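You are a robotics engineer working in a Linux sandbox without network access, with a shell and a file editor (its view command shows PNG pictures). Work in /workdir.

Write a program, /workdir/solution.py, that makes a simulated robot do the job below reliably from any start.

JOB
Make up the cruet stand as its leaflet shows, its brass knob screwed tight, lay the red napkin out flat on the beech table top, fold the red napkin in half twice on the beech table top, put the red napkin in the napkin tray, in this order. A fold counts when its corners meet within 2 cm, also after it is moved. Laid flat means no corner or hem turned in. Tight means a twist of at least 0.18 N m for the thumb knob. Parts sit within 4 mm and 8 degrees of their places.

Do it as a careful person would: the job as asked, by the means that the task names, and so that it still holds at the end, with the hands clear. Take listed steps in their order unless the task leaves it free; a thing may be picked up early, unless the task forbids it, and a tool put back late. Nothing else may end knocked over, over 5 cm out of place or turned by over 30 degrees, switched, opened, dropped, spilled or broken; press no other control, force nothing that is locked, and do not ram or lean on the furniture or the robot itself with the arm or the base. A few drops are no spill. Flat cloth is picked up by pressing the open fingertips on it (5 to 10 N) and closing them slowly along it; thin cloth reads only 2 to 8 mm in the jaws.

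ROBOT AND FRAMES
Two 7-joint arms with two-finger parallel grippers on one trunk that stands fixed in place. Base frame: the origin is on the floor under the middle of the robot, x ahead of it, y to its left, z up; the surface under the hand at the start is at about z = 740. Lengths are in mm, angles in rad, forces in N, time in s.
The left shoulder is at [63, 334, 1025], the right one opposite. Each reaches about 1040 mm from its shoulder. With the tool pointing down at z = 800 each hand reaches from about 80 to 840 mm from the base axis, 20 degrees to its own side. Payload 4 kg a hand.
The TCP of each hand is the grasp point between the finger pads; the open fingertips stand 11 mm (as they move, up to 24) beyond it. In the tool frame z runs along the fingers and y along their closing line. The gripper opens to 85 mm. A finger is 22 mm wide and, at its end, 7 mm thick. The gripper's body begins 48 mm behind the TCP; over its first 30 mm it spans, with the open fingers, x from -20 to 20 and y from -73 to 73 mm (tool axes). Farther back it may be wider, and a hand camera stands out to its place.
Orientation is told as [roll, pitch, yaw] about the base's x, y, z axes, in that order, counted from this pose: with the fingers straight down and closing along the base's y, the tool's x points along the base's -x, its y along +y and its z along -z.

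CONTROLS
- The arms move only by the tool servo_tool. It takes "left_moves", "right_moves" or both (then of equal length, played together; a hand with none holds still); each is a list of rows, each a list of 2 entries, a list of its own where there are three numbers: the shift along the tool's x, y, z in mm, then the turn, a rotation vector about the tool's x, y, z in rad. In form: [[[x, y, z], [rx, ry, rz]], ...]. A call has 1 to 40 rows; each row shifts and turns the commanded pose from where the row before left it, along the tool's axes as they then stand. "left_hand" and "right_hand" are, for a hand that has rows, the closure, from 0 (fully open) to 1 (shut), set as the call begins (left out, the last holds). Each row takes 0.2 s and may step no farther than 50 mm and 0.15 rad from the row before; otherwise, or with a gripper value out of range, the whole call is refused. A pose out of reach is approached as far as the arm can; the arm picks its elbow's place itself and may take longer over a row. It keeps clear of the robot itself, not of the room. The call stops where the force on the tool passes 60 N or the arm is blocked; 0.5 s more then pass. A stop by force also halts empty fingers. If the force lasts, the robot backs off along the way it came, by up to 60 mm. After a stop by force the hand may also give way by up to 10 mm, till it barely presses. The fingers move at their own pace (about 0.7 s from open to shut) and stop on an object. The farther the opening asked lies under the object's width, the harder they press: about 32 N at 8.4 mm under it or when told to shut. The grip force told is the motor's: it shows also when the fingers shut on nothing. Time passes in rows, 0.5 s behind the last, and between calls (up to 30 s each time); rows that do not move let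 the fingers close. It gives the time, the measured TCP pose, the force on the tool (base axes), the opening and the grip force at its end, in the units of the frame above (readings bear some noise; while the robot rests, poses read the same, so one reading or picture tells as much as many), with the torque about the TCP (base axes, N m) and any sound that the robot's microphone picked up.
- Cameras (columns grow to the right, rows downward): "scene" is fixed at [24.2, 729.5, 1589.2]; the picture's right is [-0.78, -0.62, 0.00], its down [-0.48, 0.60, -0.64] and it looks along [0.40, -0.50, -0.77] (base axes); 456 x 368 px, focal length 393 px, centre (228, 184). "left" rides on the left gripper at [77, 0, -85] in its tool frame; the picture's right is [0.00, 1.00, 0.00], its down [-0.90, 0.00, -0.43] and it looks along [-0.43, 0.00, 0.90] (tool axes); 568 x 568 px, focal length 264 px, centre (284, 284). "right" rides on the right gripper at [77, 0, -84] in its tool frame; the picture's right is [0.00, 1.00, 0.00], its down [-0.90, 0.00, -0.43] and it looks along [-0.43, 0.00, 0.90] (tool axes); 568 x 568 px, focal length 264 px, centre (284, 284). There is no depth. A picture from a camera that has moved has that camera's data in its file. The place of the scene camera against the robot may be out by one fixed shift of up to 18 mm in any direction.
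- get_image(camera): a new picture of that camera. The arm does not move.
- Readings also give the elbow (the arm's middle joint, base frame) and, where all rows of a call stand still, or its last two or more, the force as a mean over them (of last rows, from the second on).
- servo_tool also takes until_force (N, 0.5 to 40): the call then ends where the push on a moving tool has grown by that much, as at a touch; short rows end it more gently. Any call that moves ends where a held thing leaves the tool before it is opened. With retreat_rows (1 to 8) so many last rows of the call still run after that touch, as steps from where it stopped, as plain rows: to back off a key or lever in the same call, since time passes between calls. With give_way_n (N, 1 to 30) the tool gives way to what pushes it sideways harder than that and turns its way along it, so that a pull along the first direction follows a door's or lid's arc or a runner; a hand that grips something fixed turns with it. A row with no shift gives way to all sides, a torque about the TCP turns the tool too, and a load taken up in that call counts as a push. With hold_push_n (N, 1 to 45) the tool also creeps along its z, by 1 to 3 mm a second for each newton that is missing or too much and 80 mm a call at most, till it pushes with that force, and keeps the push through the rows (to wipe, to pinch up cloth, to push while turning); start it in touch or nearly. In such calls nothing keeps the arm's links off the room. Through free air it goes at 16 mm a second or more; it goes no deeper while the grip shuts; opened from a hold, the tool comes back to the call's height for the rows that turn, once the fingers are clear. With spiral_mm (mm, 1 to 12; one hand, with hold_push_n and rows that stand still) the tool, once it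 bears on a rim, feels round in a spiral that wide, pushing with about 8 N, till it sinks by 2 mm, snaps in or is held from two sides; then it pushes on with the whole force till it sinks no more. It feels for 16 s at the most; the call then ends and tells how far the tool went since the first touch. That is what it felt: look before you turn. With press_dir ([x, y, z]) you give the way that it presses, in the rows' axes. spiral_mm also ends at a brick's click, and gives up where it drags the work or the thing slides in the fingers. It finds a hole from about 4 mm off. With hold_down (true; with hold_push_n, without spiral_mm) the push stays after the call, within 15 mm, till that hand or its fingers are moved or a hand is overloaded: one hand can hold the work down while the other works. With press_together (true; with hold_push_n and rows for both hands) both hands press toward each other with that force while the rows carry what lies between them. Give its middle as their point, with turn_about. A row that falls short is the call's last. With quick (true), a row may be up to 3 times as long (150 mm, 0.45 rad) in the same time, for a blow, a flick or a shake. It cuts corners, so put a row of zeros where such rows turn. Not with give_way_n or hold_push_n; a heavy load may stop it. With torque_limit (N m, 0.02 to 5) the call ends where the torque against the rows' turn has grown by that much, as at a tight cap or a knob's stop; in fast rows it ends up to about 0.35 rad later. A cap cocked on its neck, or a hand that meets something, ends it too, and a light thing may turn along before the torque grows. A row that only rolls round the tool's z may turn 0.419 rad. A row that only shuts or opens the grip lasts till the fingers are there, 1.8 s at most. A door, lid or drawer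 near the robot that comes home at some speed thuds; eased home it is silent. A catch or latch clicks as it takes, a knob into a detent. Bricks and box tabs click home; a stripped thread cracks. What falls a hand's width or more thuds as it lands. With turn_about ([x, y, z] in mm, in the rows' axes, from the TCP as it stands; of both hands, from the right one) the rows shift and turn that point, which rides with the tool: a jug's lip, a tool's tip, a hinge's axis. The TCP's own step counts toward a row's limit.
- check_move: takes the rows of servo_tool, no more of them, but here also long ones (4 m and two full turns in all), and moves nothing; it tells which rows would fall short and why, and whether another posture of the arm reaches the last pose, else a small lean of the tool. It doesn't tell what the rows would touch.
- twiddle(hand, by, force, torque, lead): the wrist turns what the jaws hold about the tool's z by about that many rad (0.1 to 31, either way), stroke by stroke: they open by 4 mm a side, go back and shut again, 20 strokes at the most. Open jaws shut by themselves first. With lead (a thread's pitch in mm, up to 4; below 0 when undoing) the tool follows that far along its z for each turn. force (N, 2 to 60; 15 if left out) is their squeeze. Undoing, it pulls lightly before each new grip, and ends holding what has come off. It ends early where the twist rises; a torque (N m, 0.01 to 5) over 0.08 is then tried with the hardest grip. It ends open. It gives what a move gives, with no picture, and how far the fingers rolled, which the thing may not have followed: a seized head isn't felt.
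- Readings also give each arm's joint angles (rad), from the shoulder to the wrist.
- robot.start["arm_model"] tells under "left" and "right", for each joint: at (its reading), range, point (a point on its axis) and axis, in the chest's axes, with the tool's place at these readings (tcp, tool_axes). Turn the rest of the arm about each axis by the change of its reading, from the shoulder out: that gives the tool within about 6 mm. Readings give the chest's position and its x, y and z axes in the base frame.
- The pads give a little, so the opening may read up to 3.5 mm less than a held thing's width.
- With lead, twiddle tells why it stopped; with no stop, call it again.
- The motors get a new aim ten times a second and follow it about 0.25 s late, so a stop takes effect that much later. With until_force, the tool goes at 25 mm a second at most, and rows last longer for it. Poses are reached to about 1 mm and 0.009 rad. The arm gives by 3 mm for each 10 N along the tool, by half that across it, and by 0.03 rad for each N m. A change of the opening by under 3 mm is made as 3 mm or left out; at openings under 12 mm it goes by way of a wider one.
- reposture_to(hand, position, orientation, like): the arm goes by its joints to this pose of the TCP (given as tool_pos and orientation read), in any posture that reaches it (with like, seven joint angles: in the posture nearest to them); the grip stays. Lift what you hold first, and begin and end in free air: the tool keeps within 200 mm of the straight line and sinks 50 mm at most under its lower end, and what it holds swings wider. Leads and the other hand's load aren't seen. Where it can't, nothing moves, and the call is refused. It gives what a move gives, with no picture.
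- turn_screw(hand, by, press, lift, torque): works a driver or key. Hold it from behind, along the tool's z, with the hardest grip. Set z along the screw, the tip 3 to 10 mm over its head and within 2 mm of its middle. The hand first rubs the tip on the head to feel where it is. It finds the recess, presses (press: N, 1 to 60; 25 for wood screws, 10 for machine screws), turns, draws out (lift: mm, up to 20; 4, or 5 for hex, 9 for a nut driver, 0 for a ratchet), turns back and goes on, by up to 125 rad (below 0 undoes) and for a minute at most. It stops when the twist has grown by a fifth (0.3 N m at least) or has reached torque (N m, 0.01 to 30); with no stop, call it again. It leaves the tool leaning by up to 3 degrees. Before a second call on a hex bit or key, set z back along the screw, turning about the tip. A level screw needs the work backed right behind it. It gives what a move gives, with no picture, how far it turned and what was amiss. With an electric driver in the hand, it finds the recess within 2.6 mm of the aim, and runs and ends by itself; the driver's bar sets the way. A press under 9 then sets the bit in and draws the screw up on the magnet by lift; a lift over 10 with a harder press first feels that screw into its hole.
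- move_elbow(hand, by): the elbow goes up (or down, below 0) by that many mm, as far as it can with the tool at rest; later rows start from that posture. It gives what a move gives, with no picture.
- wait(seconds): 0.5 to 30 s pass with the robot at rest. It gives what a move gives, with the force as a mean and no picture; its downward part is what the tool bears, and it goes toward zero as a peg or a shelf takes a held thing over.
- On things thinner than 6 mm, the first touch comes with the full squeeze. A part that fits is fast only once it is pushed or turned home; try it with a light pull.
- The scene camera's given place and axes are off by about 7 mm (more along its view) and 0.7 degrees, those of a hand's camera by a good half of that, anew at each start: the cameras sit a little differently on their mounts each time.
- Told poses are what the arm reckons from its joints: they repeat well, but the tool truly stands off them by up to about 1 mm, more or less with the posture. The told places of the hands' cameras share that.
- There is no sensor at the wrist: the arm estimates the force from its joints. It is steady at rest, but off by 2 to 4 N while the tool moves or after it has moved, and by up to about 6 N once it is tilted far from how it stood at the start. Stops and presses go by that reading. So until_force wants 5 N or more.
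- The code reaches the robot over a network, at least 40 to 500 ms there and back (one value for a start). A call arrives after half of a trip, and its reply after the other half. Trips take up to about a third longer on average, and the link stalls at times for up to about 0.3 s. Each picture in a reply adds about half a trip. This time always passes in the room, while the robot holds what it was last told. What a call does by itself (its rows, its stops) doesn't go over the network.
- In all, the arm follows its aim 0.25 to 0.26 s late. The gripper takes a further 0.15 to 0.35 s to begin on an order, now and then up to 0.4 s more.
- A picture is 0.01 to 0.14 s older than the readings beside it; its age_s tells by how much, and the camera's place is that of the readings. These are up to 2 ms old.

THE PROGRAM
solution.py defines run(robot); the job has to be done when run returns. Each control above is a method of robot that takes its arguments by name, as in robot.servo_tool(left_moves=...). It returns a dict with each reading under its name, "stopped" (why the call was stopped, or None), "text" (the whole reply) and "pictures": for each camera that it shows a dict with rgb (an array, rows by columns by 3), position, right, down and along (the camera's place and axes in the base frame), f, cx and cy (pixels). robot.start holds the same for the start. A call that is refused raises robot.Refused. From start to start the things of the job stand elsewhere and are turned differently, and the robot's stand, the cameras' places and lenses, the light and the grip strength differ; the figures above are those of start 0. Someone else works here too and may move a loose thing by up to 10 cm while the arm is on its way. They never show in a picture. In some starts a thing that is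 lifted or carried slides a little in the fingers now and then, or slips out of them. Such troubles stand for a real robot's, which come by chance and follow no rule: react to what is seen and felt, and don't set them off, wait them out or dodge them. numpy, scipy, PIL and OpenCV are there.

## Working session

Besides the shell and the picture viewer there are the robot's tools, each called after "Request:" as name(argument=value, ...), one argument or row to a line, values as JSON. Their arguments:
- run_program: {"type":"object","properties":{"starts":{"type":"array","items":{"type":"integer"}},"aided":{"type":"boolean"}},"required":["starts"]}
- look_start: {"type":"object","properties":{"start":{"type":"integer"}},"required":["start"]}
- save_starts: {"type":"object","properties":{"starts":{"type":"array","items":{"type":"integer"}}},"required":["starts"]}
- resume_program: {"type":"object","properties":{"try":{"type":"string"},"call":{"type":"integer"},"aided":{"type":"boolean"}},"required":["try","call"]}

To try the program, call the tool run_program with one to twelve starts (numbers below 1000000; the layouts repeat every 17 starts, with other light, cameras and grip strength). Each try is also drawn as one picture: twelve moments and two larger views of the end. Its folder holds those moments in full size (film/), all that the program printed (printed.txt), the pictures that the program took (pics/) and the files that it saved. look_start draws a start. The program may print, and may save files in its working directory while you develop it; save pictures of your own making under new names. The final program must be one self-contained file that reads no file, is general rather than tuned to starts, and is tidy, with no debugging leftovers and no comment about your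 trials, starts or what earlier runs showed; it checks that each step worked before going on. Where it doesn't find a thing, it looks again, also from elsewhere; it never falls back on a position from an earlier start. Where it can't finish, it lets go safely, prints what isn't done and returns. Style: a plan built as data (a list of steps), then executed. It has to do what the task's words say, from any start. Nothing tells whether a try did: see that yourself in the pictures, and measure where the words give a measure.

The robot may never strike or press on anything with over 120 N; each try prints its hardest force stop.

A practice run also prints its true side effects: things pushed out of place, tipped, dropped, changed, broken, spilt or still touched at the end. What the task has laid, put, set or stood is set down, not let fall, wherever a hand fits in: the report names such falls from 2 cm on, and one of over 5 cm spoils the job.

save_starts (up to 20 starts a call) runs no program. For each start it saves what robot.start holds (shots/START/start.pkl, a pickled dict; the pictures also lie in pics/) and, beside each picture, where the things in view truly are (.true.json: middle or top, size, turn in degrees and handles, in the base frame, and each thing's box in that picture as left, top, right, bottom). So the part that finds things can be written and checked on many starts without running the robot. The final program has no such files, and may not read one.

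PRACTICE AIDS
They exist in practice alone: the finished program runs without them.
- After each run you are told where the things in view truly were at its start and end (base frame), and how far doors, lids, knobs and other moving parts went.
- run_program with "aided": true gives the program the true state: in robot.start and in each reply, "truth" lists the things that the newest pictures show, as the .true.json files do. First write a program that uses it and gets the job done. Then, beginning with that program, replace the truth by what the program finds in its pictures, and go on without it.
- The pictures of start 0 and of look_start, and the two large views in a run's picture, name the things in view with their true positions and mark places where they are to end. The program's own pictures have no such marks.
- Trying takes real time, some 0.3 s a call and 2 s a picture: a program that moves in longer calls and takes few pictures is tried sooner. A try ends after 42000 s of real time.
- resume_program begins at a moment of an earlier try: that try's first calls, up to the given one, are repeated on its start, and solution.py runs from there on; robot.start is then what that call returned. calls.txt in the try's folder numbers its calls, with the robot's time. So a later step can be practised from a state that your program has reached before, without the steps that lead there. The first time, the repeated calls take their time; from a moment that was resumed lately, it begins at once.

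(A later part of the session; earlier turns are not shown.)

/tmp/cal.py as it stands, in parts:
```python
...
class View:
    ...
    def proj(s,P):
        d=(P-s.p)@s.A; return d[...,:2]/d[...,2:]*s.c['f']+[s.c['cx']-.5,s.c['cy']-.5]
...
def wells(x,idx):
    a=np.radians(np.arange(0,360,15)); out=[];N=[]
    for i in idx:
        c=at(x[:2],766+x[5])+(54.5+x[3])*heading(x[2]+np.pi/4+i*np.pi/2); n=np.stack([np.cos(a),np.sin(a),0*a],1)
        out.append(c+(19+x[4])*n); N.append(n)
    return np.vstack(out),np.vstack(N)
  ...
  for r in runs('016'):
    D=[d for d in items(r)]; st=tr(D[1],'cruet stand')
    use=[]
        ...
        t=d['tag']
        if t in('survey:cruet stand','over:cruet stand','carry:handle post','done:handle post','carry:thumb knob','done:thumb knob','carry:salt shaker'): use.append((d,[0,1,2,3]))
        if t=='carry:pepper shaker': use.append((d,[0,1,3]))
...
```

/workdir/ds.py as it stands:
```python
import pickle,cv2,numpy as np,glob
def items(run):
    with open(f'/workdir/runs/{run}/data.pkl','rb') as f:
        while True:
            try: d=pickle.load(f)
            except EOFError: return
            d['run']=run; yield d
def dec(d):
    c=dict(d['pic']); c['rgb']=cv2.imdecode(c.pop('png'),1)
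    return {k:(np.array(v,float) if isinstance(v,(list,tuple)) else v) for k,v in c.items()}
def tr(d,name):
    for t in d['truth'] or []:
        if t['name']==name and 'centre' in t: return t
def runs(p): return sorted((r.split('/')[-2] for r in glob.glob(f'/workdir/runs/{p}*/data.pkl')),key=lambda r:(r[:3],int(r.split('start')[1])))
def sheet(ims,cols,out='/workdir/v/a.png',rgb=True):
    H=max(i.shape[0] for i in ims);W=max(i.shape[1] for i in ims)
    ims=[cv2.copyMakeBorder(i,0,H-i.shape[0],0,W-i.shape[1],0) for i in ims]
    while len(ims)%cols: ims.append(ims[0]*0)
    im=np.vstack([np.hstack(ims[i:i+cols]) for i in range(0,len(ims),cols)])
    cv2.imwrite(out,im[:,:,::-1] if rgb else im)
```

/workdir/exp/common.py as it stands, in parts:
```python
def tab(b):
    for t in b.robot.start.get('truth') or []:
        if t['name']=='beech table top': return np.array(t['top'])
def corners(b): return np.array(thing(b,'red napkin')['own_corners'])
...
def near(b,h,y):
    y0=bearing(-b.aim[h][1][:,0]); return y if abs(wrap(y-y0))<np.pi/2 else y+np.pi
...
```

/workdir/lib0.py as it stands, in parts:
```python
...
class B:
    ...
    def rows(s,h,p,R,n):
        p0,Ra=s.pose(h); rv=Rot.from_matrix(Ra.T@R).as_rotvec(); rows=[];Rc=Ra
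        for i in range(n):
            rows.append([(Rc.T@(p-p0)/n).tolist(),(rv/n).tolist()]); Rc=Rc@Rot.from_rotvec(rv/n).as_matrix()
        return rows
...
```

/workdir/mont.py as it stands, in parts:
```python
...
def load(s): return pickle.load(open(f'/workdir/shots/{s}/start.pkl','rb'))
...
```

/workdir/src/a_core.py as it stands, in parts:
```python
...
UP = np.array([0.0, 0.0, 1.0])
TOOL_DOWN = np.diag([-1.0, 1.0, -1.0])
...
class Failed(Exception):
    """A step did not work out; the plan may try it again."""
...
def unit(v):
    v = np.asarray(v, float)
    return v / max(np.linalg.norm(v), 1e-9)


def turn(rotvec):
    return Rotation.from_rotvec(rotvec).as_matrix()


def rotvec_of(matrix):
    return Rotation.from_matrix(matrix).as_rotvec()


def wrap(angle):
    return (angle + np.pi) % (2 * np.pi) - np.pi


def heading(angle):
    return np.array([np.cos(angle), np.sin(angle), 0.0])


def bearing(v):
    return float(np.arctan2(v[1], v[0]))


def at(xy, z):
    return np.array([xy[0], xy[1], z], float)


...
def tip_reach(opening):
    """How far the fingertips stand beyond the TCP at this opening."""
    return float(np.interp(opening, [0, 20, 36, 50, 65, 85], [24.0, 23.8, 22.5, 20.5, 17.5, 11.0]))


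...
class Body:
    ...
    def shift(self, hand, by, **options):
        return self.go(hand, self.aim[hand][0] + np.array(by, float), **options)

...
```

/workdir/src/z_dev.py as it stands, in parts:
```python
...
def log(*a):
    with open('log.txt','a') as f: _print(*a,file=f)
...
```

```bash
cd /workdir && cat > /tmp/prof.py <<'E'
import sys; sys.path.insert(0,'/tmp')
from cal import *
res=pickle.load(open('/workdir/cal016.pkl','rb'))
ims=[]
for name in ['salt shaker','pepper shaker','sesame oil cruet','rice vinegar cruet','thumb knob']:
    C=[]
    for r in runs('016'):
        for d in items(r):
            t=tr(d,name)
            if not t or t['tilt']>2 or t['foot_top_z'][0]>741: continue
            c=d['pic']; rel=np.array(t['centre'])-c['position']; z=rel@c['along']; u=rel@c['right']/z; v=rel@c['down']/z
            if abs(u)>.8 or not -.8<v<.05: continue
            C.append((np.hypot(*rel[:2])/np.linalg.norm(rel)-np.linalg.norm(rel)/500,r,d,t))
    C.sort(key=lambda c:-c[0])
    for _,r,d,t in C[:2]:
        v=View(dec(d),res[r][6:]); p=at(t['centre'],740); s=unit(np.cross(UP,p-v.p))
        P=p+np.arange(-30,30,1/6)[None,:,None]*s+np.arange(100,-20,-1/6)[:,None,None]*UP
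        uv=v.proj(P).astype(np.float32); im=cv2.remap(v.c['rgb'],uv[...,0],uv[...,1],cv2.INTER_CUBIC)
        for z in range(0,100,10): cv2.line(im,(170,(100-z)*6),(190,(100-z)*6),(255,0,0))
        for y in (-18,-15,-10,10,15,18): cv2.line(im,(180+y*6,0),(180+y*6,720),(0,255,255) if abs(y)==18 else (0,0,255)) if y>0 else None
        ims.append(im)
sheet(ims,5)
E
python3 /tmp/prof.py
```

```text
(no output)
```

View /workdir/v/a.png

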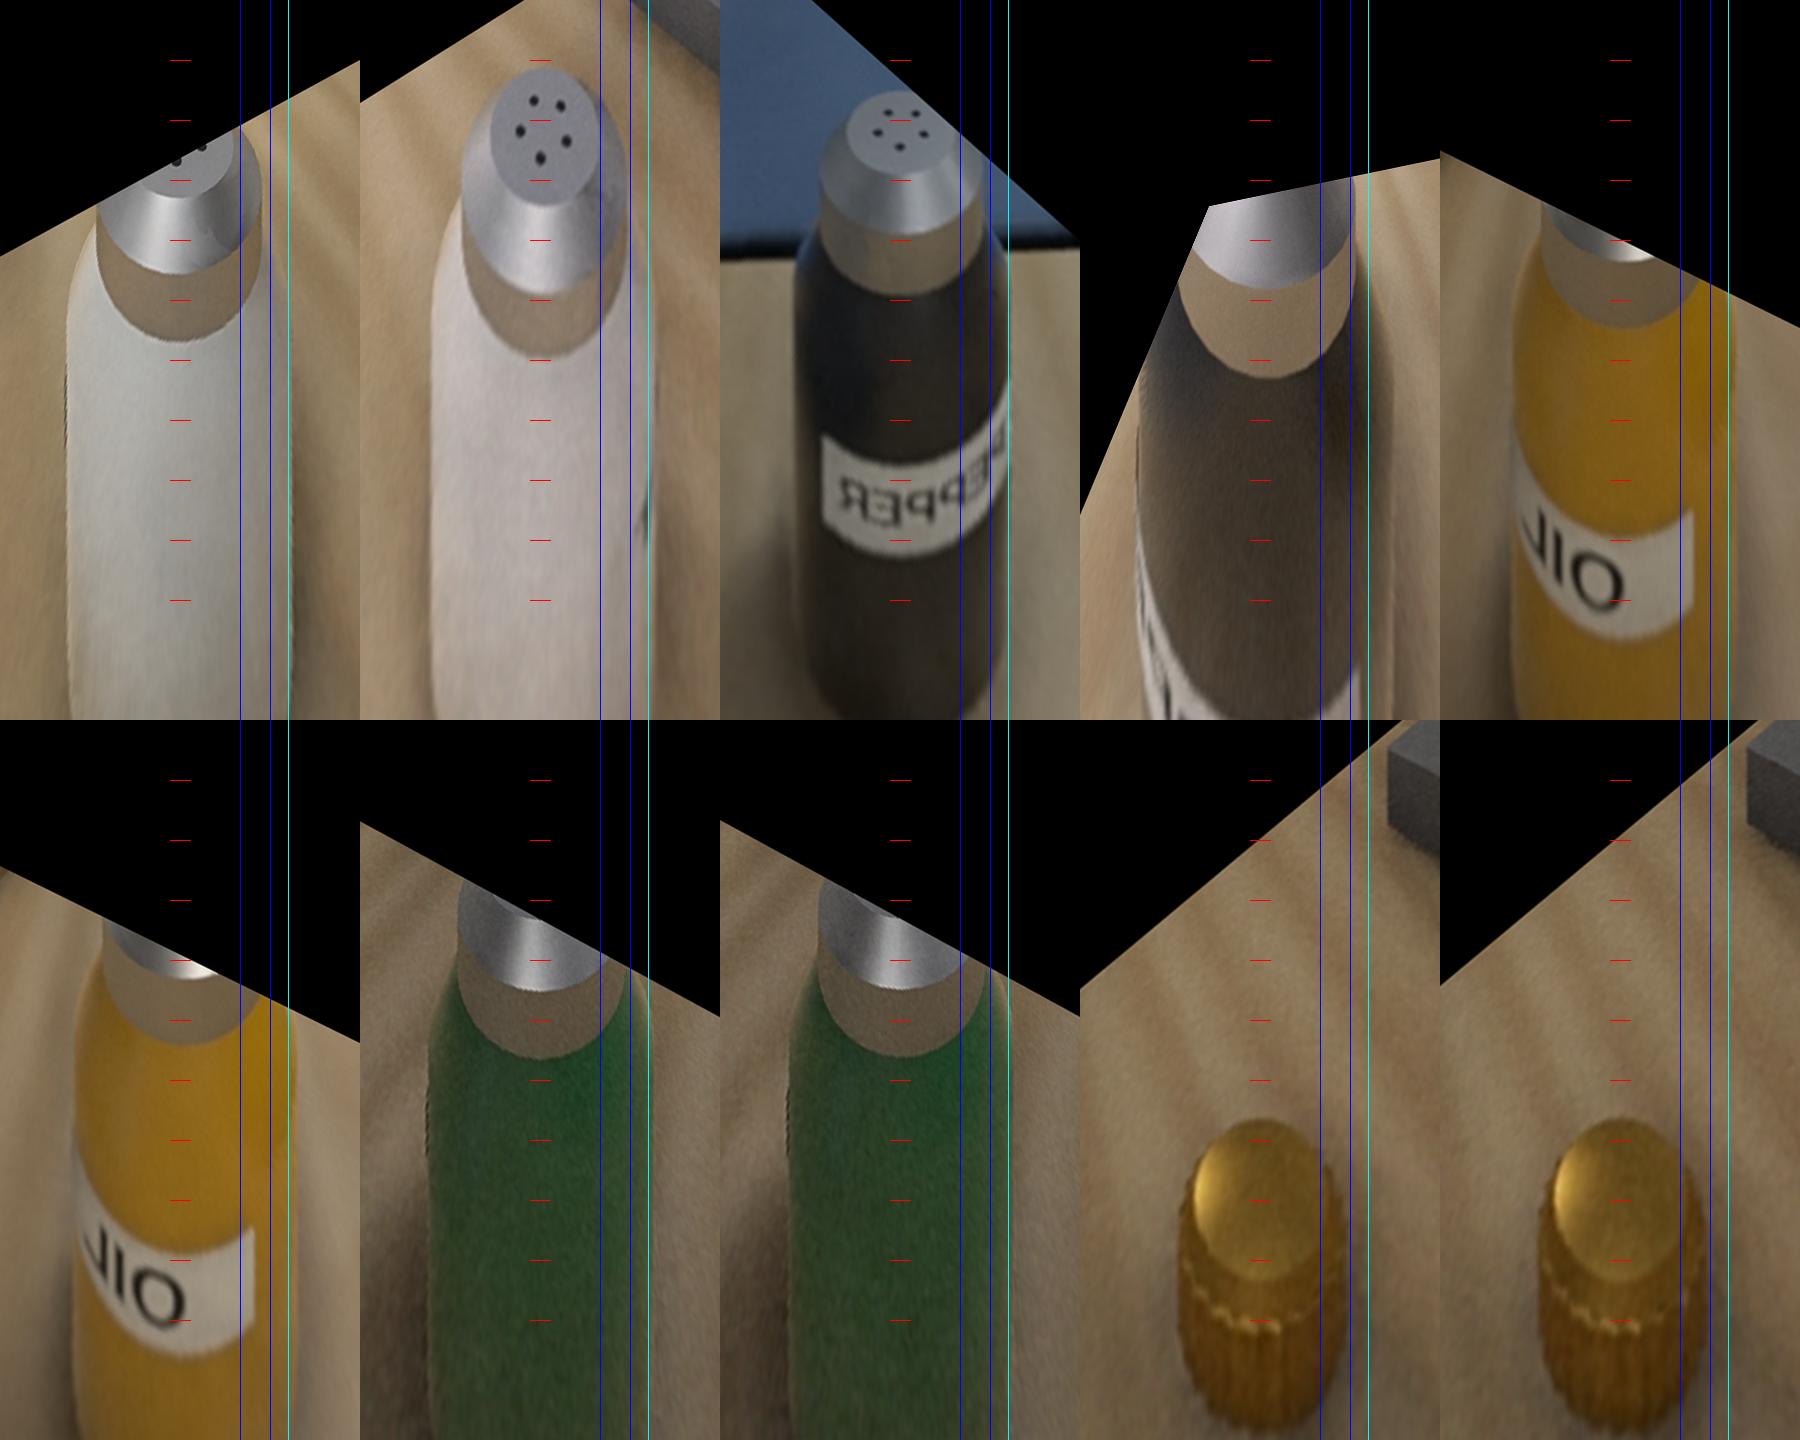

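```bash
cd /workdir
cat > /tmp/col.py <<'E'
import sys; sys.path.insert(0,'/tmp')
from cal import *
import matplotlib; matplotlib.use('Agg'); import matplotlib.pyplot as plt
E
python3 /tmp/col.py; cat > /tmp/col.py <<'E'
import sys; sys.path.insert(0,'/tmp')
from cal import *
res=pickle.load(open('/workdir/cal016.pkl','rb'))
A=np.radians(np.arange(0,360,15)); CIR=np.stack([np.cos(A),np.sin(A),0*A],1)
def bott(c): return [(c,[(0,18),(52,18),(60,13.5)]),('mirror',[(60,13.5),(70,13.5)]),('steel',[(70,13.5),(76,9)])]
SH={'salt shaker':bott('white'),'pepper shaker':bott('black'),'sesame oil cruet':bott('yellow'),'rice vinegar cruet':bott('green'),'thumb knob':[('brass',[(0,14),(18,14),(22,11)])],'handle post':[('post',[(0,10),(88,10)]),('bore',[(88,4.5)])]}
CL=['none','wood','white','black','yellow','green','brass','post','bore','steel','mirror','stand','blue','dw','dk','dy','dg']
out={k:[] for k in CL}; refs=[]
rng=np.random.default_rng(0)
for r in runs('016'):
    rr=[]
    for d in items(r):
        if d['now']['left_grip_width']<84 or d['tag'].startswith(('end','done')): continue
        v=View(dec(d),res[r][6:]); lab=np.zeros((568,568),np.uint8)
        def fill(P,k):
            if ((P-v.p)@v.A[:,2]).min()<20: return
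            cv2.fillConvexPoly(lab,cv2.convexHull(np.round(v.proj(P)*8).astype(np.int32)),CL.index(k),shift=3)
        tb=next((t for t in d['truth'] if t['name']=='beech table top'),None)
        if tb: T=np.array(tb['top'])
        vv,uu=np.mgrid[:568,:568]; ray=np.stack([(uu-283.5)/264,(vv-283.5)/264,np.ones_like(uu)],-1)@v.A.T; G=v.p+ray*((740-v.p[2])/ray[...,2:])-T
        lab[(G[...,0]>-335)&(G[...,0]<80)&(G[...,1]>-170)&(G[...,1]<478)]=1
        lab[(G[...,0]>-250)&(G[...,0]<80)&(G[...,1]>500)&(G[...,1]<600)]=CL.index('blue')
        st=tr(d,'cruet stand')
        if st:
            y=np.radians(st['yaw']); S=at(st['centre'],766); sq=np.array([S+96*heading(y+np.pi/4+i*np.pi/2) for i in range(4)])
            fill(np.vstack([sq,sq-26*UP,S+CIR*30+110*UP]),'none'); fill(sq,'stand')
            for i,k in enumerate(['dg','dy','dw','dk']):
                w=S+55*heading(y+np.pi/4+i*np.pi/2); fill(w+CIR*20,'none')
                if d['tag'].startswith(('survey','over:cr','over:ha','over:th')): fill(w-14*UP+CIR*9,k)
            fill(np.vstack([S+CIR*5,S+CIR*5+100*UP]),'none')
        ts=sorted([t for t in d['truth'] if t['name'] in SH],key=lambda t:-np.linalg.norm(t['centre']-v.p))
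        for t in ts:
            if t['tilt']>3: fill(np.vstack([t['centre']+CIR*50+z*UP for z in(-20,20)]),'none'); continue
            for k,prof in SH[t['name']]: fill(np.vstack([at(t['centre'],t['foot_top_z'][0]+z)+CIR*rad for z,rad in prof]),k)
        lab[315:]=0
        L=np.log(v.c['rgb']+6.); F=np.stack([L.mean(2),L[...,0]-L[...,1],L[...,1]-L[...,2]],-1)
        if (lab==1).sum()<3000: continue
        ref=np.median(F[lab==1],0); rr.append(ref); F=F-ref
        for i,k in enumerate(CL):
            m=cv2.erode((lab==i).astype(np.uint8),np.ones((3,3)))>0
            if i and m.any(): x=F[m]; out[k].append(x[rng.integers(0,len(x),min(len(x),1500 if i==1 else 150))])
    print(r,np.round(np.mean(rr,0),2),np.round(np.std(rr,0),3))
out={k:np.vstack(v) for k,v in out.items() if v}; pickle.dump(out,open('/tmp/cols.pkl','wb'))
for k,x in out.items(): print(k.ljust(7),len(x),*[np.round(np.percentile(x[:,i],[2,16,50,84,98]),2) for i in range(3)])
cols={'wood':(200,180,140),'white':(255,255,255),'black':(90,90,90),'yellow':(255,255,0),'green':(0,200,0),'brass':(255,128,0),'post':(200,0,0),'steel':(0,255,255),'stand':(255,0,255),'blue':(0,0,255)}
ims=[]
for ax in (1,0):
    im=np.zeros((800,900,3),np.uint8)
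    for k,c in cols.items():
        x=out[k][rng.integers(0,len(out[k]),12000 if k=='wood' else 3000)]
        u=np.clip((x[:,2]+1)*300,0,899).astype(int); w=np.clip(400-x[:,ax]*(500 if ax else 200),0,799).astype(int); im[w,u]=c
    ims.append(im)
sheet(ims,2)
E
python3 /tmp/col.py
```

```text
016_start1 [4.81 0.17 0.29] [0.066 0.003 0.008]
016_start2 [4.86 0.15 0.24] [0.04  0.005 0.006]
016_start3 [4.69 0.16 0.28] [0.046 0.004 0.006]
016_start4 [4.61 0.15 0.23] [0.064 0.006 0.008]
016_start5 [4.97 0.17 0.25] [0.102 0.006 0.01 ]
016_start6 [4.74 0.15 0.15] [0.09  0.006 0.006]
016_start7 [4.74 0.1  0.21] [0.059 0.003 0.005]
016_start8 [5.04 0.13 0.2 ] [0.021 0.004 0.007]
016_start9 [5.02 0.14 0.28] [0.056 0.004 0.008]
016_start10 [4.79 0.16 0.24] [0.069 0.003 0.005]
016_start11 [4.91 0.13 0.24] [0.049 0.005 0.007]
016_start12 [4.82 0.15 0.27] [0.05  0.004 0.006]
wood    166500 [-0.38 -0.11  0.    0.09  0.17] [-0.04 -0.02  0.    0.02  0.06] [-0.06 -0.03  0.    0.03  0.07]
white   7695 [-0.54 -0.15  0.06  0.25  0.4 ] [-0.15 -0.12 -0.09 -0.06 -0.02] [-0.27 -0.2  -0.17 -0.13 -0.06]
black   8535 [-1.36 -1.13 -0.87 -0.49 -0.01] [-0.26 -0.05 -0.    0.03  0.07] [-0.41 -0.12 -0.02  0.03  0.1 ]
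yellow  9728 [-0.85 -0.61 -0.44 -0.25  0.06] [-0.05  0.08  0.13  0.16  0.18] [-0.11  0.28  0.64  0.88  1.07]
green   10208 [-1.11 -0.86 -0.67 -0.47 -0.08] [-0.65 -0.5  -0.35 -0.14 -0.04] [-0.12  0.09  0.19  0.24  0.29]
brass   6000 [-1.19 -0.82 -0.56 -0.21  0.31] [-0.01  0.06  0.11  0.2   0.27] [0.09 0.4  0.56 0.74 1.11]
post    6866 [-1.05 -0.77 -0.56 -0.38 -0.21] [0.04 0.09 0.13 0.17 0.21] [-0.04  0.05  0.14  0.21  0.27]
bore    2045 [-2.82 -2.44 -2.08 -1.58 -0.73] [0.04 0.14 0.22 0.39 0.71] [-0.24  0.07  0.23  0.42  0.74]
steel   14850 [-0.46 -0.2  -0.04  0.25  0.69] [-0.18 -0.15 -0.13 -0.1  -0.04] [-0.29 -0.27 -0.24 -0.2  -0.09]
mirror  9643 [-1.28 -0.62 -0.38 -0.23  0.31] [-0.51 -0.17 -0.03  0.06  0.12] [-0.33 -0.14  0.    0.22  0.74]
stand   8221 [-0.54 -0.34 -0.26 -0.21 -0.16] [-0.18 -0.16 -0.15 -0.13 -0.11] [-0.3  -0.28 -0.27 -0.25 -0.23]
blue    11236 [-0.45 -0.37 -0.31 -0.23 -0.15] [-0.39 -0.36 -0.34 -0.33 -0.3 ] [-0.5  -0.48 -0.47 -0.45 -0.43]
dw      2791 [-0.48 -0.3  -0.18 -0.06  0.03] [-0.19 -0.17 -0.15 -0.14 -0.12] [-0.28 -0.26 -0.25 -0.23 -0.22]
dk      2675 [-1.94 -1.7  -1.53 -1.34 -1.22] [-0.26 -0.19 -0.15 -0.11 -0.05] [-0.38 -0.32 -0.28 -0.24 -0.18]
dy      2925 [-1.06 -0.95 -0.79 -0.6  -0.31] [-0.16  0.07  0.1   0.12  0.14] [-0.27  0.55  0.68  0.79  0.94]
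dg      2455 [-1.38 -1.24 -1.11 -1.   -0.71] [-0.77 -0.7  -0.64 -0.58 -0.51] [-0.01  0.05  0.1   0.13  0.19]Traceback (most recent call last):
  File "/tmp/col.py", line 3, in <module>
    import matplotlib; matplotlib.use('Agg'); import matplotlib.pyplot as plt
    ^^^^^^^^^^^^^^^^^
ModuleNotFoundError: No module named 'matplotlib'
```

View /workdir/v/a.png

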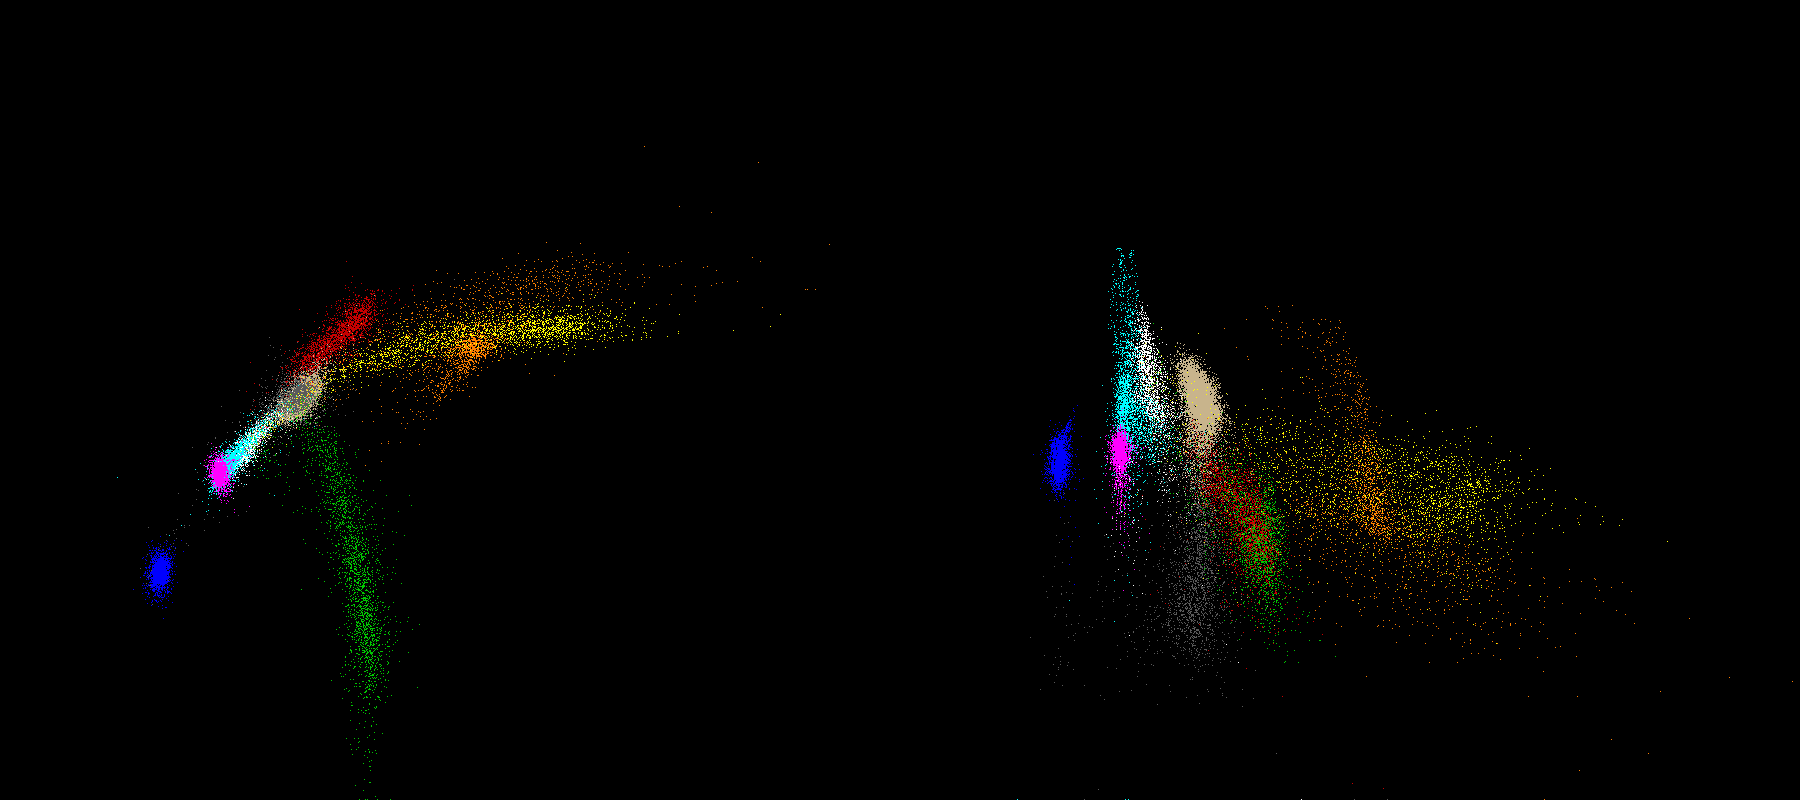

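```bash
cd /workdir && cat > src/b_vision.py <<'E'


# ---------------------------------------------------------------- cameras

TABLE = 740.0
ENDLESS = 9.0

# Bounds on log brightness, log red/green and log green/blue, each counted from the beech top's.
TINTS = {
    "beech": ((-0.9, 0.6), (-0.07, 0.075), (-0.10, 0.11)),
    "blue": ((-1.0, 0.3), (-0.50, -0.25), (-0.65, -0.37)),
    "grey": ((-0.9, 0.1), (-0.23, -0.07), (-0.37, -0.15)),
    "white": ((-0.7, ENDLESS), (-0.22, -0.02), (-0.33, -0.09)),
    "steel": ((-0.7, ENDLESS), (-0.24, -0.04), (-0.36, -0.12)),
    "black": ((-ENDLESS, -0.5), (-0.35, 0.075), (-0.50, 0.12)),
    "yellow": ((-1.7, ENDLESS), (-0.04, 0.40), (0.25, ENDLESS)),
    "green": ((-2.0, 0.2), (-ENDLESS, -0.12), (-0.08, 0.45)),
    "brown": ((-1.4, -0.2), (0.06, 0.30), (-0.08, 0.32)),
    "hole": ((-ENDLESS, -1.15), (-ENDLESS, ENDLESS), (-ENDLESS, ENDLESS)),
}
TINT_SOFTNESS = np.array([0.2, 0.03, 0.06])

# Edges of one open fingertip in the tool frame, each with its brighter side on the right.
FINGER_EDGES = (((11, 44.1, -26), (11, 44.1, 3)), ((11, 49.4, -6), (11, 49.4, -24)),
                ((7, 42.5, 9.2), (-7, 42.5, 9.2)), ((-10.5, 42.5, 1), (-10.5, 42.5, -16)))
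MOUNT_SPREAD = np.array([4.0, 4.0, 7.0, 0.007, 0.007, 0.007])


def pick(image, pixels, outside=0.0):
    """Values of an image at (column, row) positions."""
    return ndimage.map_coordinates(image, [pixels[..., 1], pixels[..., 0]], order=1, cval=outside)


def mesh(xs, ys, z):
    return np.stack(np.broadcast_arrays(np.asarray(xs, float)[:, None], np.asarray(ys, float)[None], float(z)), -1)


def ring(count):
    angles = np.arange(count) * 2 * np.pi / count
    return np.stack([np.cos(angles), np.sin(angles), 0 * angles], 1)


def hand_boxes(opening):
    """The gripper as boxes (lowest corner, highest corner) in the tool frame."""
    gap, tip = opening / 2, tip_reach(opening)
    finger = [((-11, gap, tip - 8), (11, gap + 7.5, tip)), ((-11, gap, tip - 30), (11, gap + 12, tip - 8)),
              ((-14, gap, tip - 48), (14, gap + 22, tip - 30))]
    mirrored = [((low[0], -high[1], low[2]), (high[0], -low[1], high[2])) for low, high in finger]
    wide = 62 + 0.13 * opening
    rest = [((-20, -wide + 14, -48), (20, -gap, tip - 48)), ((-20, gap, -48), (20, wide - 14, tip - 48)),
            ((-20, -wide, -78), (20, wide, -48)), ((-44, -wide, -110), (44, wide, -78)),
            ((-48, -48, -300), (48, 48, -110)), ((40, -26, -125), (100, 26, -70))]
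    return np.array(finger + mirrored + rest, float)


class Eye:
    """What has been learnt about a hand camera: how it sits on its mount and how it renders beech."""

    def __init__(self):
        self.mount = np.zeros(6)
        self.beech = None


class View:
    """One picture from a hand camera."""

    def __init__(self, picture, eye, tool, opening):
        self.eye, self.tool, self.opening = eye, tool, opening
        self.focal, self.middle = picture["f"], np.array([picture["cx"], picture["cy"]]) - 0.5
        axes = np.array([picture["right"], picture["down"], picture["along"]], float).T
        self.told = np.array(picture["position"], float), Rotation.from_matrix(axes).as_matrix()
        rgb = np.asarray(picture["rgb"], np.float32)
        self.light = np.log(rgb.mean(2) + 10)
        logs = np.log(cv2.GaussianBlur(rgb, (0, 0), 0.6) + 6)
        self.logs = np.dstack([logs.mean(2), logs[..., 0] - logs[..., 1], logs[..., 1] - logs[..., 2]])
        self.cache = {}

    def camera(self, mount=None):
        mount = self.eye.mount if mount is None else mount
        return self.told[0] + self.told[1] @ mount[:3], self.told[1] @ turn(mount[3:])

    def project(self, points, mount=None):
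        position, axes = self.camera(mount)
        local = (points - position) @ axes
        return local[..., :2] / np.maximum(local[..., 2:], 1.0) * self.focal + self.middle

    def from_tool(self, points):
        return self.tool[0] + np.asarray(points, float) @ self.tool[1].T

    def clear(self):
        """1 where the picture is not taken up by the gripper."""
        if "clear" not in self.cache:
            mask = self.cache["clear"] = np.ones(self.light.shape, np.float32)
            for low, high in hand_boxes(self.opening)[:-2]:
                corners = np.array(list(itertools.product(*zip(low - 1.5, high + 1.5))))
                corners[:, 0] = np.minimum(corners[:, 0], 30)
                pixels = np.clip(self.project(self.from_tool(corners)), -2000, 2000)
                cv2.fillConvexPoly(mask, cv2.convexHull(pixels.astype(np.int32)), 0)
            mask[int(0.8 * len(mask)):] = 0
        return self.cache["clear"]

    def colours(self):
        """Log brightness, red/green and green/blue, counted from the beech top's."""
        if "colours" not in self.cache:
            colours = self.cache["colours"] = self.logs - self.eye.beech
            beech = (np.abs(colours) < [0.9, 0.04, 0.06]).all(2) & (self.clear() > 0)
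            if beech.sum() > 5000:
                colours[..., 0] -= np.median(colours[beech, 0])
        return self.cache["colours"]

    def tint(self, name):
        """From -1 where a pixel surely lacks this tint to 1 where it has it; 0 behind the gripper."""
        if name not in self.cache:
            low, high = np.array(TINTS[name]).T
            margin = np.minimum(self.colours() - low, high - self.colours()) / TINT_SOFTNESS
            self.cache[name] = (np.clip(margin.min(2), -1, 1) * self.clear()).astype(np.float32)
        return self.cache[name]

    def tint_at(self, name, points):
        return pick(self.tint(name), self.project(points))

    def sees(self, points):
        return pick(self.clear(), self.project(points))

    def contour(self, points, tangents, mount=None):
        """An edge in the picture, for fit_edges."""
        return self.light, self.project(points, mount), self.project(points + 0.3 * tangents, mount)


def mean_tint(views, name, points):
    seen = sum(view.sees(points) for view in views)
    return sum(view.tint_at(name, points) for view in views) / np.maximum(seen, 1.0)


def right_of(pixels, ahead):
    along = ahead - pixels
    along /= np.maximum(np.linalg.norm(along, axis=-1, keepdims=True), 1e-9)
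    return np.stack([-along[..., 1], along[..., 0]], -1)


def find_edges(image, pixels, ahead, reach):
    """The steepest rise to the right near each point of a contour: its place, the normal, and whether it is there."""
    normals, steps = right_of(pixels, ahead), np.arange(-reach - 1.5, reach + 1.6, 0.125)
    lines = pixels[:, None] + normals[:, None] * steps[:, None]
    profile = sum(pick(image, lines + side * normals[:, None, ::-1] * [1, -1], np.nan) for side in (-1, 0, 1)) / 3
    rise = np.nan_to_num(ndimage.gaussian_filter1d(profile, 6, axis=1, order=1)[:, 12:-12] * 8)
    return pixels + normals * steps[12:-12][rise.argmax(1), None], normals, rise.max(1) > 0.04


def fit_edges(contours, guess, spread, reaches):
    """Parameters that lay contours(parameters) on the pictures' edges, and how many of their points then fit."""
    guess = best = np.array(guess, float)
    for reach in reaches:
        edges = [find_edges(*contour, reach) for contour in contours(best)]

        def misses(trial):
            gaps = [((contour[1] - place) * normal).sum(1)[found]
                    for contour, (place, normal, found) in zip(contours(trial), edges)]
            return np.concatenate([(trial - guess) / spread, *gaps])

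        result = optimize.least_squares(misses, best, loss="cauchy", f_scale=max(reach / 5, 0.5), x_scale=spread)
        best = result.x
    return best, int((np.abs(result.fun[len(guess):]) < 0.8).sum())


def finger_contour(views):
    """The open fingertips as a function of the mount, in the median of these pictures."""
    image, view = np.median([view.light for view in views], 0), views[0]
    lines = [(np.array(a) * [1, side, 1], np.array(b) * [1, side, 1], side)
             for a, b in FINGER_EDGES for side in (1, -1)]
    points = view.from_tool(np.vstack([np.linspace(a, b, 12) for a, b, _ in lines]))
    tangents = np.repeat([unit(b - a) * side for a, b, side in lines], 12, 0) @ view.tool[1].T
    return lambda mount: (image, *view.contour(points, tangents, mount)[1:])


def calibrate(eye, views):
    """Learn a camera's mount from its own fingertips, and its colour of beech, from views of the table."""
    contour = finger_contour(views)
    image = cv2.GaussianBlur(contour(np.zeros(6))[0], (0, 0), 1.2)

    def contrast(mount):
        _, pixels, ahead = contour(mount)
        across = 2 * right_of(pixels, ahead)
        return np.clip(pick(image, pixels + across) - pick(image, pixels - across), -0.4, 0.4).sum()

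    sideways, forward = np.arange(-9, 9.1, 1.5), np.arange(-18, 18.1, 3.0)
    rough = max((np.r_[shift, 0, 0, 0] for shift in itertools.product(sideways, sideways, forward)), key=contrast)
    eye.mount, fitting = fit_edges(lambda mount: [contour(mount)], rough, MOUNT_SPREAD, (5, 3, 2))
    if fitting < 48:
        raise Failed("the camera does not show the fingertips clearly")
    samples = np.vstack([view.logs[20:300:4, 80:-80:4].reshape(-1, 3) for view in views])
    woody = samples[(samples[:, 1] > 0.04) & (samples[:, 1] < 0.3) & (samples[:, 2] > 0.06) & (samples[:, 2] < 0.5)]
    eye.beech = np.median(woody, 0)
    eye.beech = np.median(woody[(np.abs(woody - eye.beech) < [0.5, 0.05, 0.08]).all(1)], 0)
E
cat > src/c_things.py <<'E'


# ---------------------------------------------------------------- the stand and its parts

STAND_HALF, STAND_TOP, ROD_TOP = 68.0, TABLE + 26, TABLE + 126
WELL_RING, WELL_RADIUS, WELL_FLOOR = 55.0, 19.0, TABLE + 12
BOARD_TOP = TABLE + 12


class Stand:
    """The cruet stand: its middle, the heading of its first well, and which tint each well has."""

    def __init__(self, middle, angle, tints=()):
        self.middle, self.angle, self.tints = at(middle, STAND_TOP), angle, tuple(tints)

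    def well(self, index):
        return self.middle + WELL_RING * heading(self.angle + index * np.pi / 2)

    def seat(self, tint):
        return at(self.well(self.tints.index(tint)), WELL_FLOOR)

    def outside_by(self, points):
        """How far points lie beyond the stand's square outline."""
        local = (points - self.middle) @ turn(UP * (self.angle - np.pi / 4))
        return np.abs(local[..., :2]).max(-1) - STAND_HALF

    def rims(self, view, mount=None):
        points = np.vstack([self.well(index) + WELL_RADIUS * ring(28) for index in range(4)])
        return view.contour(points, np.cross(UP, np.tile(ring(28), (4, 1))), mount)

    def cloud(self):
        top = mesh(*[np.linspace(-STAND_HALF, STAND_HALF, 18)] * 2, 0).reshape(-1, 3)
        rod = np.outer(np.arange(0, ROD_TOP - STAND_TOP + 1, 5), UP)
        return self.middle + np.vstack([top @ turn(UP * (self.angle - np.pi / 4)).T, rod])


def fit_stand(views, stand, reaches=(5, 3, 2)):
    """The stand's pose from the rims of its wells, and how many rim points agree."""
    pose, fitting = fit_edges(lambda x: [Stand(x, x[2]).rims(view) for view in views],
                              [*stand.middle[:2], stand.angle], np.array([20, 20, 0.3]), reaches)
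    return Stand(pose, pose[2], stand.tints), fitting


def find_stand(views, last=None):
    """Search the pictures for the grey square with four wells."""
    xs, ys = np.arange(250, 1000, 3.0), np.arange(-300, 800, 3.0)
    plane = mesh(xs, ys, STAND_TOP)
    grey = mean_tint(views, "grey", plane).astype(np.float32)
    ground = np.maximum(mean_tint(views, "beech", plane), mean_tint(views, "blue", plane)).astype(np.float32)
    patch, tries = mesh(*[np.arange(-120, 121, 3.0)] * 2, STAND_TOP), []
    for angle in np.radians(np.arange(0, 90, 5)):
        model = Stand([0, 0], angle)
        beyond = model.outside_by(patch)
        to_well = np.min([np.linalg.norm(patch - model.well(index), axis=2) for index in range(4)], 0)
        face, border = (beyond < 0) & (to_well > WELL_RADIUS), (beyond > 0) & (beyond < 18)
        score = cv2.filter2D(grey, -1, face / face.sum(), borderType=cv2.BORDER_CONSTANT)
        score += cv2.filter2D(ground, -1, 0.7 * border / border.sum(), borderType=cv2.BORDER_CONSTANT)
        i, j = np.unravel_index(score.argmax(), score.shape)
        tries.append((score[i, j], (xs[i], ys[j]), angle))
    score, middle, angle = max(tries)
    stand, fitting = fit_stand(views, Stand(middle, angle))
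    if score < 0.3 or fitting < 15:
        raise Failed("the cruet stand was not found")
    if last is not None:
        return Stand(stand.middle, last.angle + wrap(4 * (stand.angle - last.angle)) / 4, last.tints)
    return stand


def read_wells(views, stand):
    """Tell from the wells' floors which bottle belongs where."""
    floors = [at(stand.well(index), WELL_FLOOR) + np.vstack([4 * ring(6), 9 * ring(12)]) for index in range(4)]
    shows = {tint: [mean_tint(views, tint, floor).mean() for floor in floors] for tint in BOTTLES.values()}
    order = max(itertools.permutations(shows), key=lambda tints: sum(shows[t][i] for i, t in enumerate(tints)))
    if sum(shows[tint][index] > 0 for index, tint in enumerate(order)) < 3:
        raise Failed("the colours of the wells cannot be made out")
    return Stand(stand.middle, stand.angle, order)


def refine_mount(eye, stand, open_views, stand_views):
    """Fit the camera's mount to its fingertips and to the stand seen from several sides at once."""
    fingers = finger_contour(open_views)
    best, _ = fit_edges(lambda x: [fingers(x[3:])] + [Stand(x, x[2]).rims(view, x[3:]) for view in stand_views],
                        np.r_[stand.middle[:2], stand.angle, eye.mount], np.r_[20, 20, 0.3, MOUNT_SPREAD], (4, 3, 2))
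    eye.mount = best[3:]
    return Stand(best, best[2], stand.tints)


class Shape:
    """A turned part, from a profile of (height, radius, tint of the surface that follows)."""

    def __init__(self, name, profile, grip_height, either_way=False):
        self.name, self.grip_height, self.either_way = name, grip_height, either_way
        self.profile = np.array([corner[:2] for corner in profile], float)
        self.height, self.radius = self.profile.max(0)
        self.profile[:, 0] -= self.height / 2
        self.tint = profile[2][2]
        self.skins = {fine: self.skin([corner[2] for corner in profile], self.radius / (8 if fine else 3))
                      for fine in (False, True)}

    def skin(self, tints, spacing):
        """Points all over the surface: their places about the middle, normals, areas and tints."""
        patches = []
        for first, second, tint in zip(self.profile, self.profile[1:], tints):
            length, (rise, flare) = np.linalg.norm(second - first), unit(second - first)
            count = int(np.ceil(length / spacing))
            for index in range(count):
                height, radius = first + (second - first) * (index + 0.5) / count
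                around = ring(max(4, int(2 * np.pi * radius / spacing))) @ turn(UP * 2.4 * index)
                area = 2 * np.pi * radius * length / count / len(around)
                patches += [(radius * way + height * UP, rise * way - flare * UP, area, tint) for way in around]
        return [np.array(column) for column in zip(*patches)]

    def half_height(self, tilt):
        """Height of the middle over the ground that the part rests on."""
        tilt = np.asarray(tilt)[..., None]
        return (self.profile[:, 1] * np.abs(np.sin(tilt)) - self.profile[:, 0] * np.cos(tilt)).max(-1)

    def agreement(self, views, middles, swings, fine=False):
        """How well the pictures show the part in each pose: its tints inside its outline, and not around it."""
        places, normals, areas, tints = self.skins[fine]
        axes = turn(swings).transpose(0, 2, 1)
        points, normals = middles[:, None] + places @ axes, normals @ axes
        total, seen = np.zeros(len(middles)), np.zeros(len(middles))
        for view in views:
            rays = view.camera()[0] - points
            facing = (rays * normals).sum(2) / np.linalg.norm(rays, axis=2)
            pixels, weight = view.project(points), np.maximum(facing, 0) * areas
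            shown = np.zeros_like(facing)
            for tint in set(tints) - {"mirror"}:
                shown[:, tints == tint] = pick(view.tint(tint), pixels[:, tints == tint])
            rim = np.maximum(0.35 - np.abs(facing), 0) * areas * (tints == self.tint)
            spill = np.maximum(view.tint_at(self.tint, points + 0.4 * self.radius * normals), 0)
            total += (shown * weight).sum(1) / weight.sum(1) - 0.6 * (spill * rim).sum(1) / (rim.sum(1) + 1e-6)
            seen += (pick(view.clear(), pixels) * weight).sum(1) / weight.sum(1)
        return total / np.maximum(seen, 0.8)


def bottle(name, tint, spout):
    top = [(76, 9, "steel"), (76, 2.5, "steel"), (88, 2, "steel"), (88, 0, "")] if spout else [
        (76, 9, "steel"), (76, 0, "")]
    return Shape(name, [(0, 0, tint), (0, 18, tint), (52, 18, tint), (60, 13.5, "mirror"), (70, 13.5, "steel")] + top,
                 grip_height=42)


POST = Shape("handle post", [(0, 0, "hole"), (0, 4.6, "brown"), (0, 10, "brown"), (88, 10, "brown"),
                             (88, 4.6, "hole"), (88, 0, "")], grip_height=58, either_way=True)
KNOB = Shape("thumb knob", [(0, 0, "hole"), (0, 4.2, "yellow"), (0, 14, "yellow"), (18, 14, "yellow"),
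                            (22, 11, "yellow"), (22, 0, "")], grip_height=11)
BOTTLES = {shape: shape.tint for shape in (
    bottle("rice vinegar cruet", "green", True), bottle("sesame oil cruet", "yellow", True),
    bottle("pepper shaker", "black", False), bottle("salt shaker", "white", False))}
SHAPES = (*BOTTLES, POST, KNOB)


class Part:
    """A part where it was seen: its middle and the swing that takes the vertical into its axis."""

    def __init__(self, shape, middle, swing=(0, 0, 0), score=1.0):
        self.shape, self.score = shape, score
        self.middle, self.swing = np.array(middle, float), np.array(swing, float)
        self.axis = turn(self.swing) @ UP
        if shape.either_way and self.axis[2] < 0:
            self.axis = -self.axis
        self.tilt = float(np.arccos(np.clip(self.axis[2], -1, 1)))
        self.foot = self.middle - self.axis * shape.height / 2

    def cloud(self):
        return self.middle + self.shape.skins[False][0] @ turn(self.swing).T


def climb(score, start, steps, rounds):
    """Pattern search for the best parameters; score takes many rows of them at once."""
    best, steps = np.array(start, float), np.array(steps, float)
    single = np.vstack([np.eye(len(best)), -np.eye(len(best))])
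    pairs = [a + b for a, b in itertools.combinations(single, 2) if np.any(a + b)]
    ways = np.vstack([np.zeros(len(best)), single, *pairs])
    for _ in range(rounds):
        for _ in range(6):
            scores = score(best + ways * steps)
            best = best + ways[scores.argmax()] * steps
            if scores.argmax() == 0:
                break
        steps /= 2
    return best, float(scores.max())


def resting(shape, poses, ground, tilt):
    """Middles and swings for rows of (x, y, heading), on level ground with the axis at this tilt."""
    middles = np.c_[poses[:, :2], np.full(len(poses), ground + shape.half_height(tilt))]
    angles = poses[:, -1] if 0 < tilt < np.pi else np.zeros(len(poses))
    return middles, tilt * np.c_[-np.sin(angles), np.cos(angles), 0 * angles]


def fit_resting(views, shape, near, ground, tilt, reach=16.0, fine=False):
    """The best pose of a part that stands or lies on level ground near a place."""
    lying = 0 < tilt < np.pi
    offsets = np.linspace(-reach, reach, 5)
    poses = np.array(list(itertools.product(near[0] + offsets, near[1] + offsets,
                                            np.arange(12) * np.pi / 6 if lying else [0])))
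    start = poses[shape.agreement(views, *resting(shape, poses, ground, tilt)).argmax()]
    count = 3 if lying else 2
    best, score = climb(lambda rows: shape.agreement(views, *resting(shape, rows, ground, tilt), fine),
                        start[:count], [reach / 4, reach / 4, 0.25][:count], 5 if fine else 3)
    middles, swings = resting(shape, best[None], ground, tilt)
    return Part(shape, middles[0], swings[0], score)


def fit_freely(views, part):
    """The best pose near a given one, with height and tilt left open."""
    frame = turn(part.swing)

    def poses(rows):
        return rows[:, :3], rotvec_of(frame @ turn(np.c_[rows[:, 3:], np.zeros(len(rows))]))

    best, score = climb(lambda rows: part.shape.agreement(views, *poses(rows), fine=True),
                        np.r_[part.middle, 0, 0], [3, 3, 3, 0.24, 0.24], 4)
    middles, swings = poses(best[None])
    return Part(part.shape, middles[0], swings[0], score)
E
cat > /tmp/t1.py <<'E'
import sys,time; sys.path.insert(0,'/workdir')
for f in('a_core','b_vision','c_things'): exec(open(f'/workdir/src/{f}.py').read())
from ds import *
def mk(d,eye,h='left'):
    n=d['now']; R=Rotation.from_euler('xyz',n[h+'_orientation']).as_matrix()@TOOL_DOWN
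    return View(dec(d),eye,(np.array(n[h+'_tool_pos']),R),n[h+'_grip_width'])
def setup(r):
    D=list(items(r)); eye=Eye()
    op=[mk(d,eye) for d in D if d['now']['left_grip_width']>84][:4]
    calibrate(eye,op); return D,eye,op
if __name__=='__main__':
  res=pickle.load(open('/workdir/cal016.pkl','rb'))
  for r in runs('016'):
    t=time.time(); D,eye,op=setup(r); m0=eye.mount.copy(); st=tr(D[1],'cruet stand')
    s=find_stand(op[:2]); s1,n=fit_stand(op[2:3],s); s1=read_wells(op[:3],s1); s2=refine_mount(eye,s1,op,op[:3])
    print(r,np.round(eye.beech,2),np.round(s.middle-res[r][:3],1)[:2],np.round(s1.middle-res[r][:3],1)[:2],n,np.round(s2.middle-res[r][:3],1)[:2],np.round(np.degrees(wrap(bearing(s2.seat('green')-s2.middle)-res[r][2]-np.pi/4)),1),[x[0] for x in s2.tints],np.round(eye.mount-res[r][6:],1)[:3],np.round(np.degrees(eye.mount-res[r][6:])[3:],2),round(time.time()-t,1))
E
python3 /tmp/t1.py
```

```text
016_start1 [4.84 0.17 0.28] [1.1 1.1] [-0.1  0.1] 106 [-0.7 -0.1] -0.1 ['w', 'b', 'g', 'y'] [ 0.1 -0.3 -0.8] [ 0.02 -0.01  0.07] 1.3
016_start2 [4.84 0.14 0.23] [0.6 1.3] [0.3 0.6] 105 [0.1 0.4] 0.0 ['g', 'y', 'w', 'b'] [0.7 0.2 0.7] [ 0.02 -0.04 -0.  ] 1.2
016_start3 [4.72 0.16 0.27] [0.9 1.2] [0.5 0.7] 103 [0.4 0.4] -0.1 ['b', 'g', 'y', 'w'] [0.2 0.  0.3] [-0.04  0.03 -0.01] 1.2
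016_start4 [4.65 0.14 0.22] [-0.4 -0.2] [0.1 0.1] 109 [0.4 0.2] 0.0 ['y', 'w', 'b', 'g'] [0.4 0.2 0.1] [-0.02 -0.02  0.  ] 1.2
016_start5 [4.99 0.16 0.24] [-0.2  0.3] [-0.4  0.3] 98 [-0.5  0.2] 0.0 ['b', 'g', 'y', 'w'] [-0.4 -0.7 -0.3] [-0.06  0.08  0.03] 1.2
016_start6 [4.73 0.15 0.14] [-2.9  0.5] [-1.5  0.3] 112 [-0.5  0.2] 0.1 ['y', 'w', 'b', 'g'] [-0.   0.  -1.6] [ 0.05  0.05 -0.01] 1.2
016_start7 [4.75 0.1  0.2 ] [4.2 1.4] [1.6 0.7] 108 [0.  0.5] 0.1 ['g', 'y', 'w', 'b'] [ 0.1 -0.3  1. ] [-0.06  0.07  0.05] 1.2
016_start8 [5.08 0.13 0.19] [ 2.  -0.7] [ 0.6 -1.1] 110 [-0.  -1.5] -0.1 ['b', 'g', 'y', 'w'] [-1.8 -1.7  1.4] [-0.3   0.1   0.09] 1.2
016_start9 [5.04 0.13 0.27] [ 1.2 -0.8] [ 0.3 -0.1] 111 [-0.2  0.3] 0.1 ['y', 'w', 'b', 'g'] [ 0.8 -0.2 -0.3] [ 0.   -0.09 -0.1 ] 1.2
016_start10 [4.82 0.16 0.23] [1.9 1.2] [1.2 0.5] 108 [0.8 0.3] 0.0 ['g', 'y', 'w', 'b'] [-0.   0.4  1.1] [-0.09  0.04 -0.04] 1.2
016_start11 [4.9  0.13 0.24] [-0.4  0.9] [0.4 0.4] 110 [0.9 0.1] 0.0 ['y', 'w', 'b', 'g'] [-0.   0.7  0.4] [-0.02  0.02 -0.02] 1.2
016_start12 [4.86 0.15 0.26] [-0.8  0.9] [0.1 0.4] 104 [1.1 0.3] 0.1 ['w', 'b', 'g', 'y'] [0.4 0.3 0.6] [-0.1  -0.01  0.  ] 1.2
```

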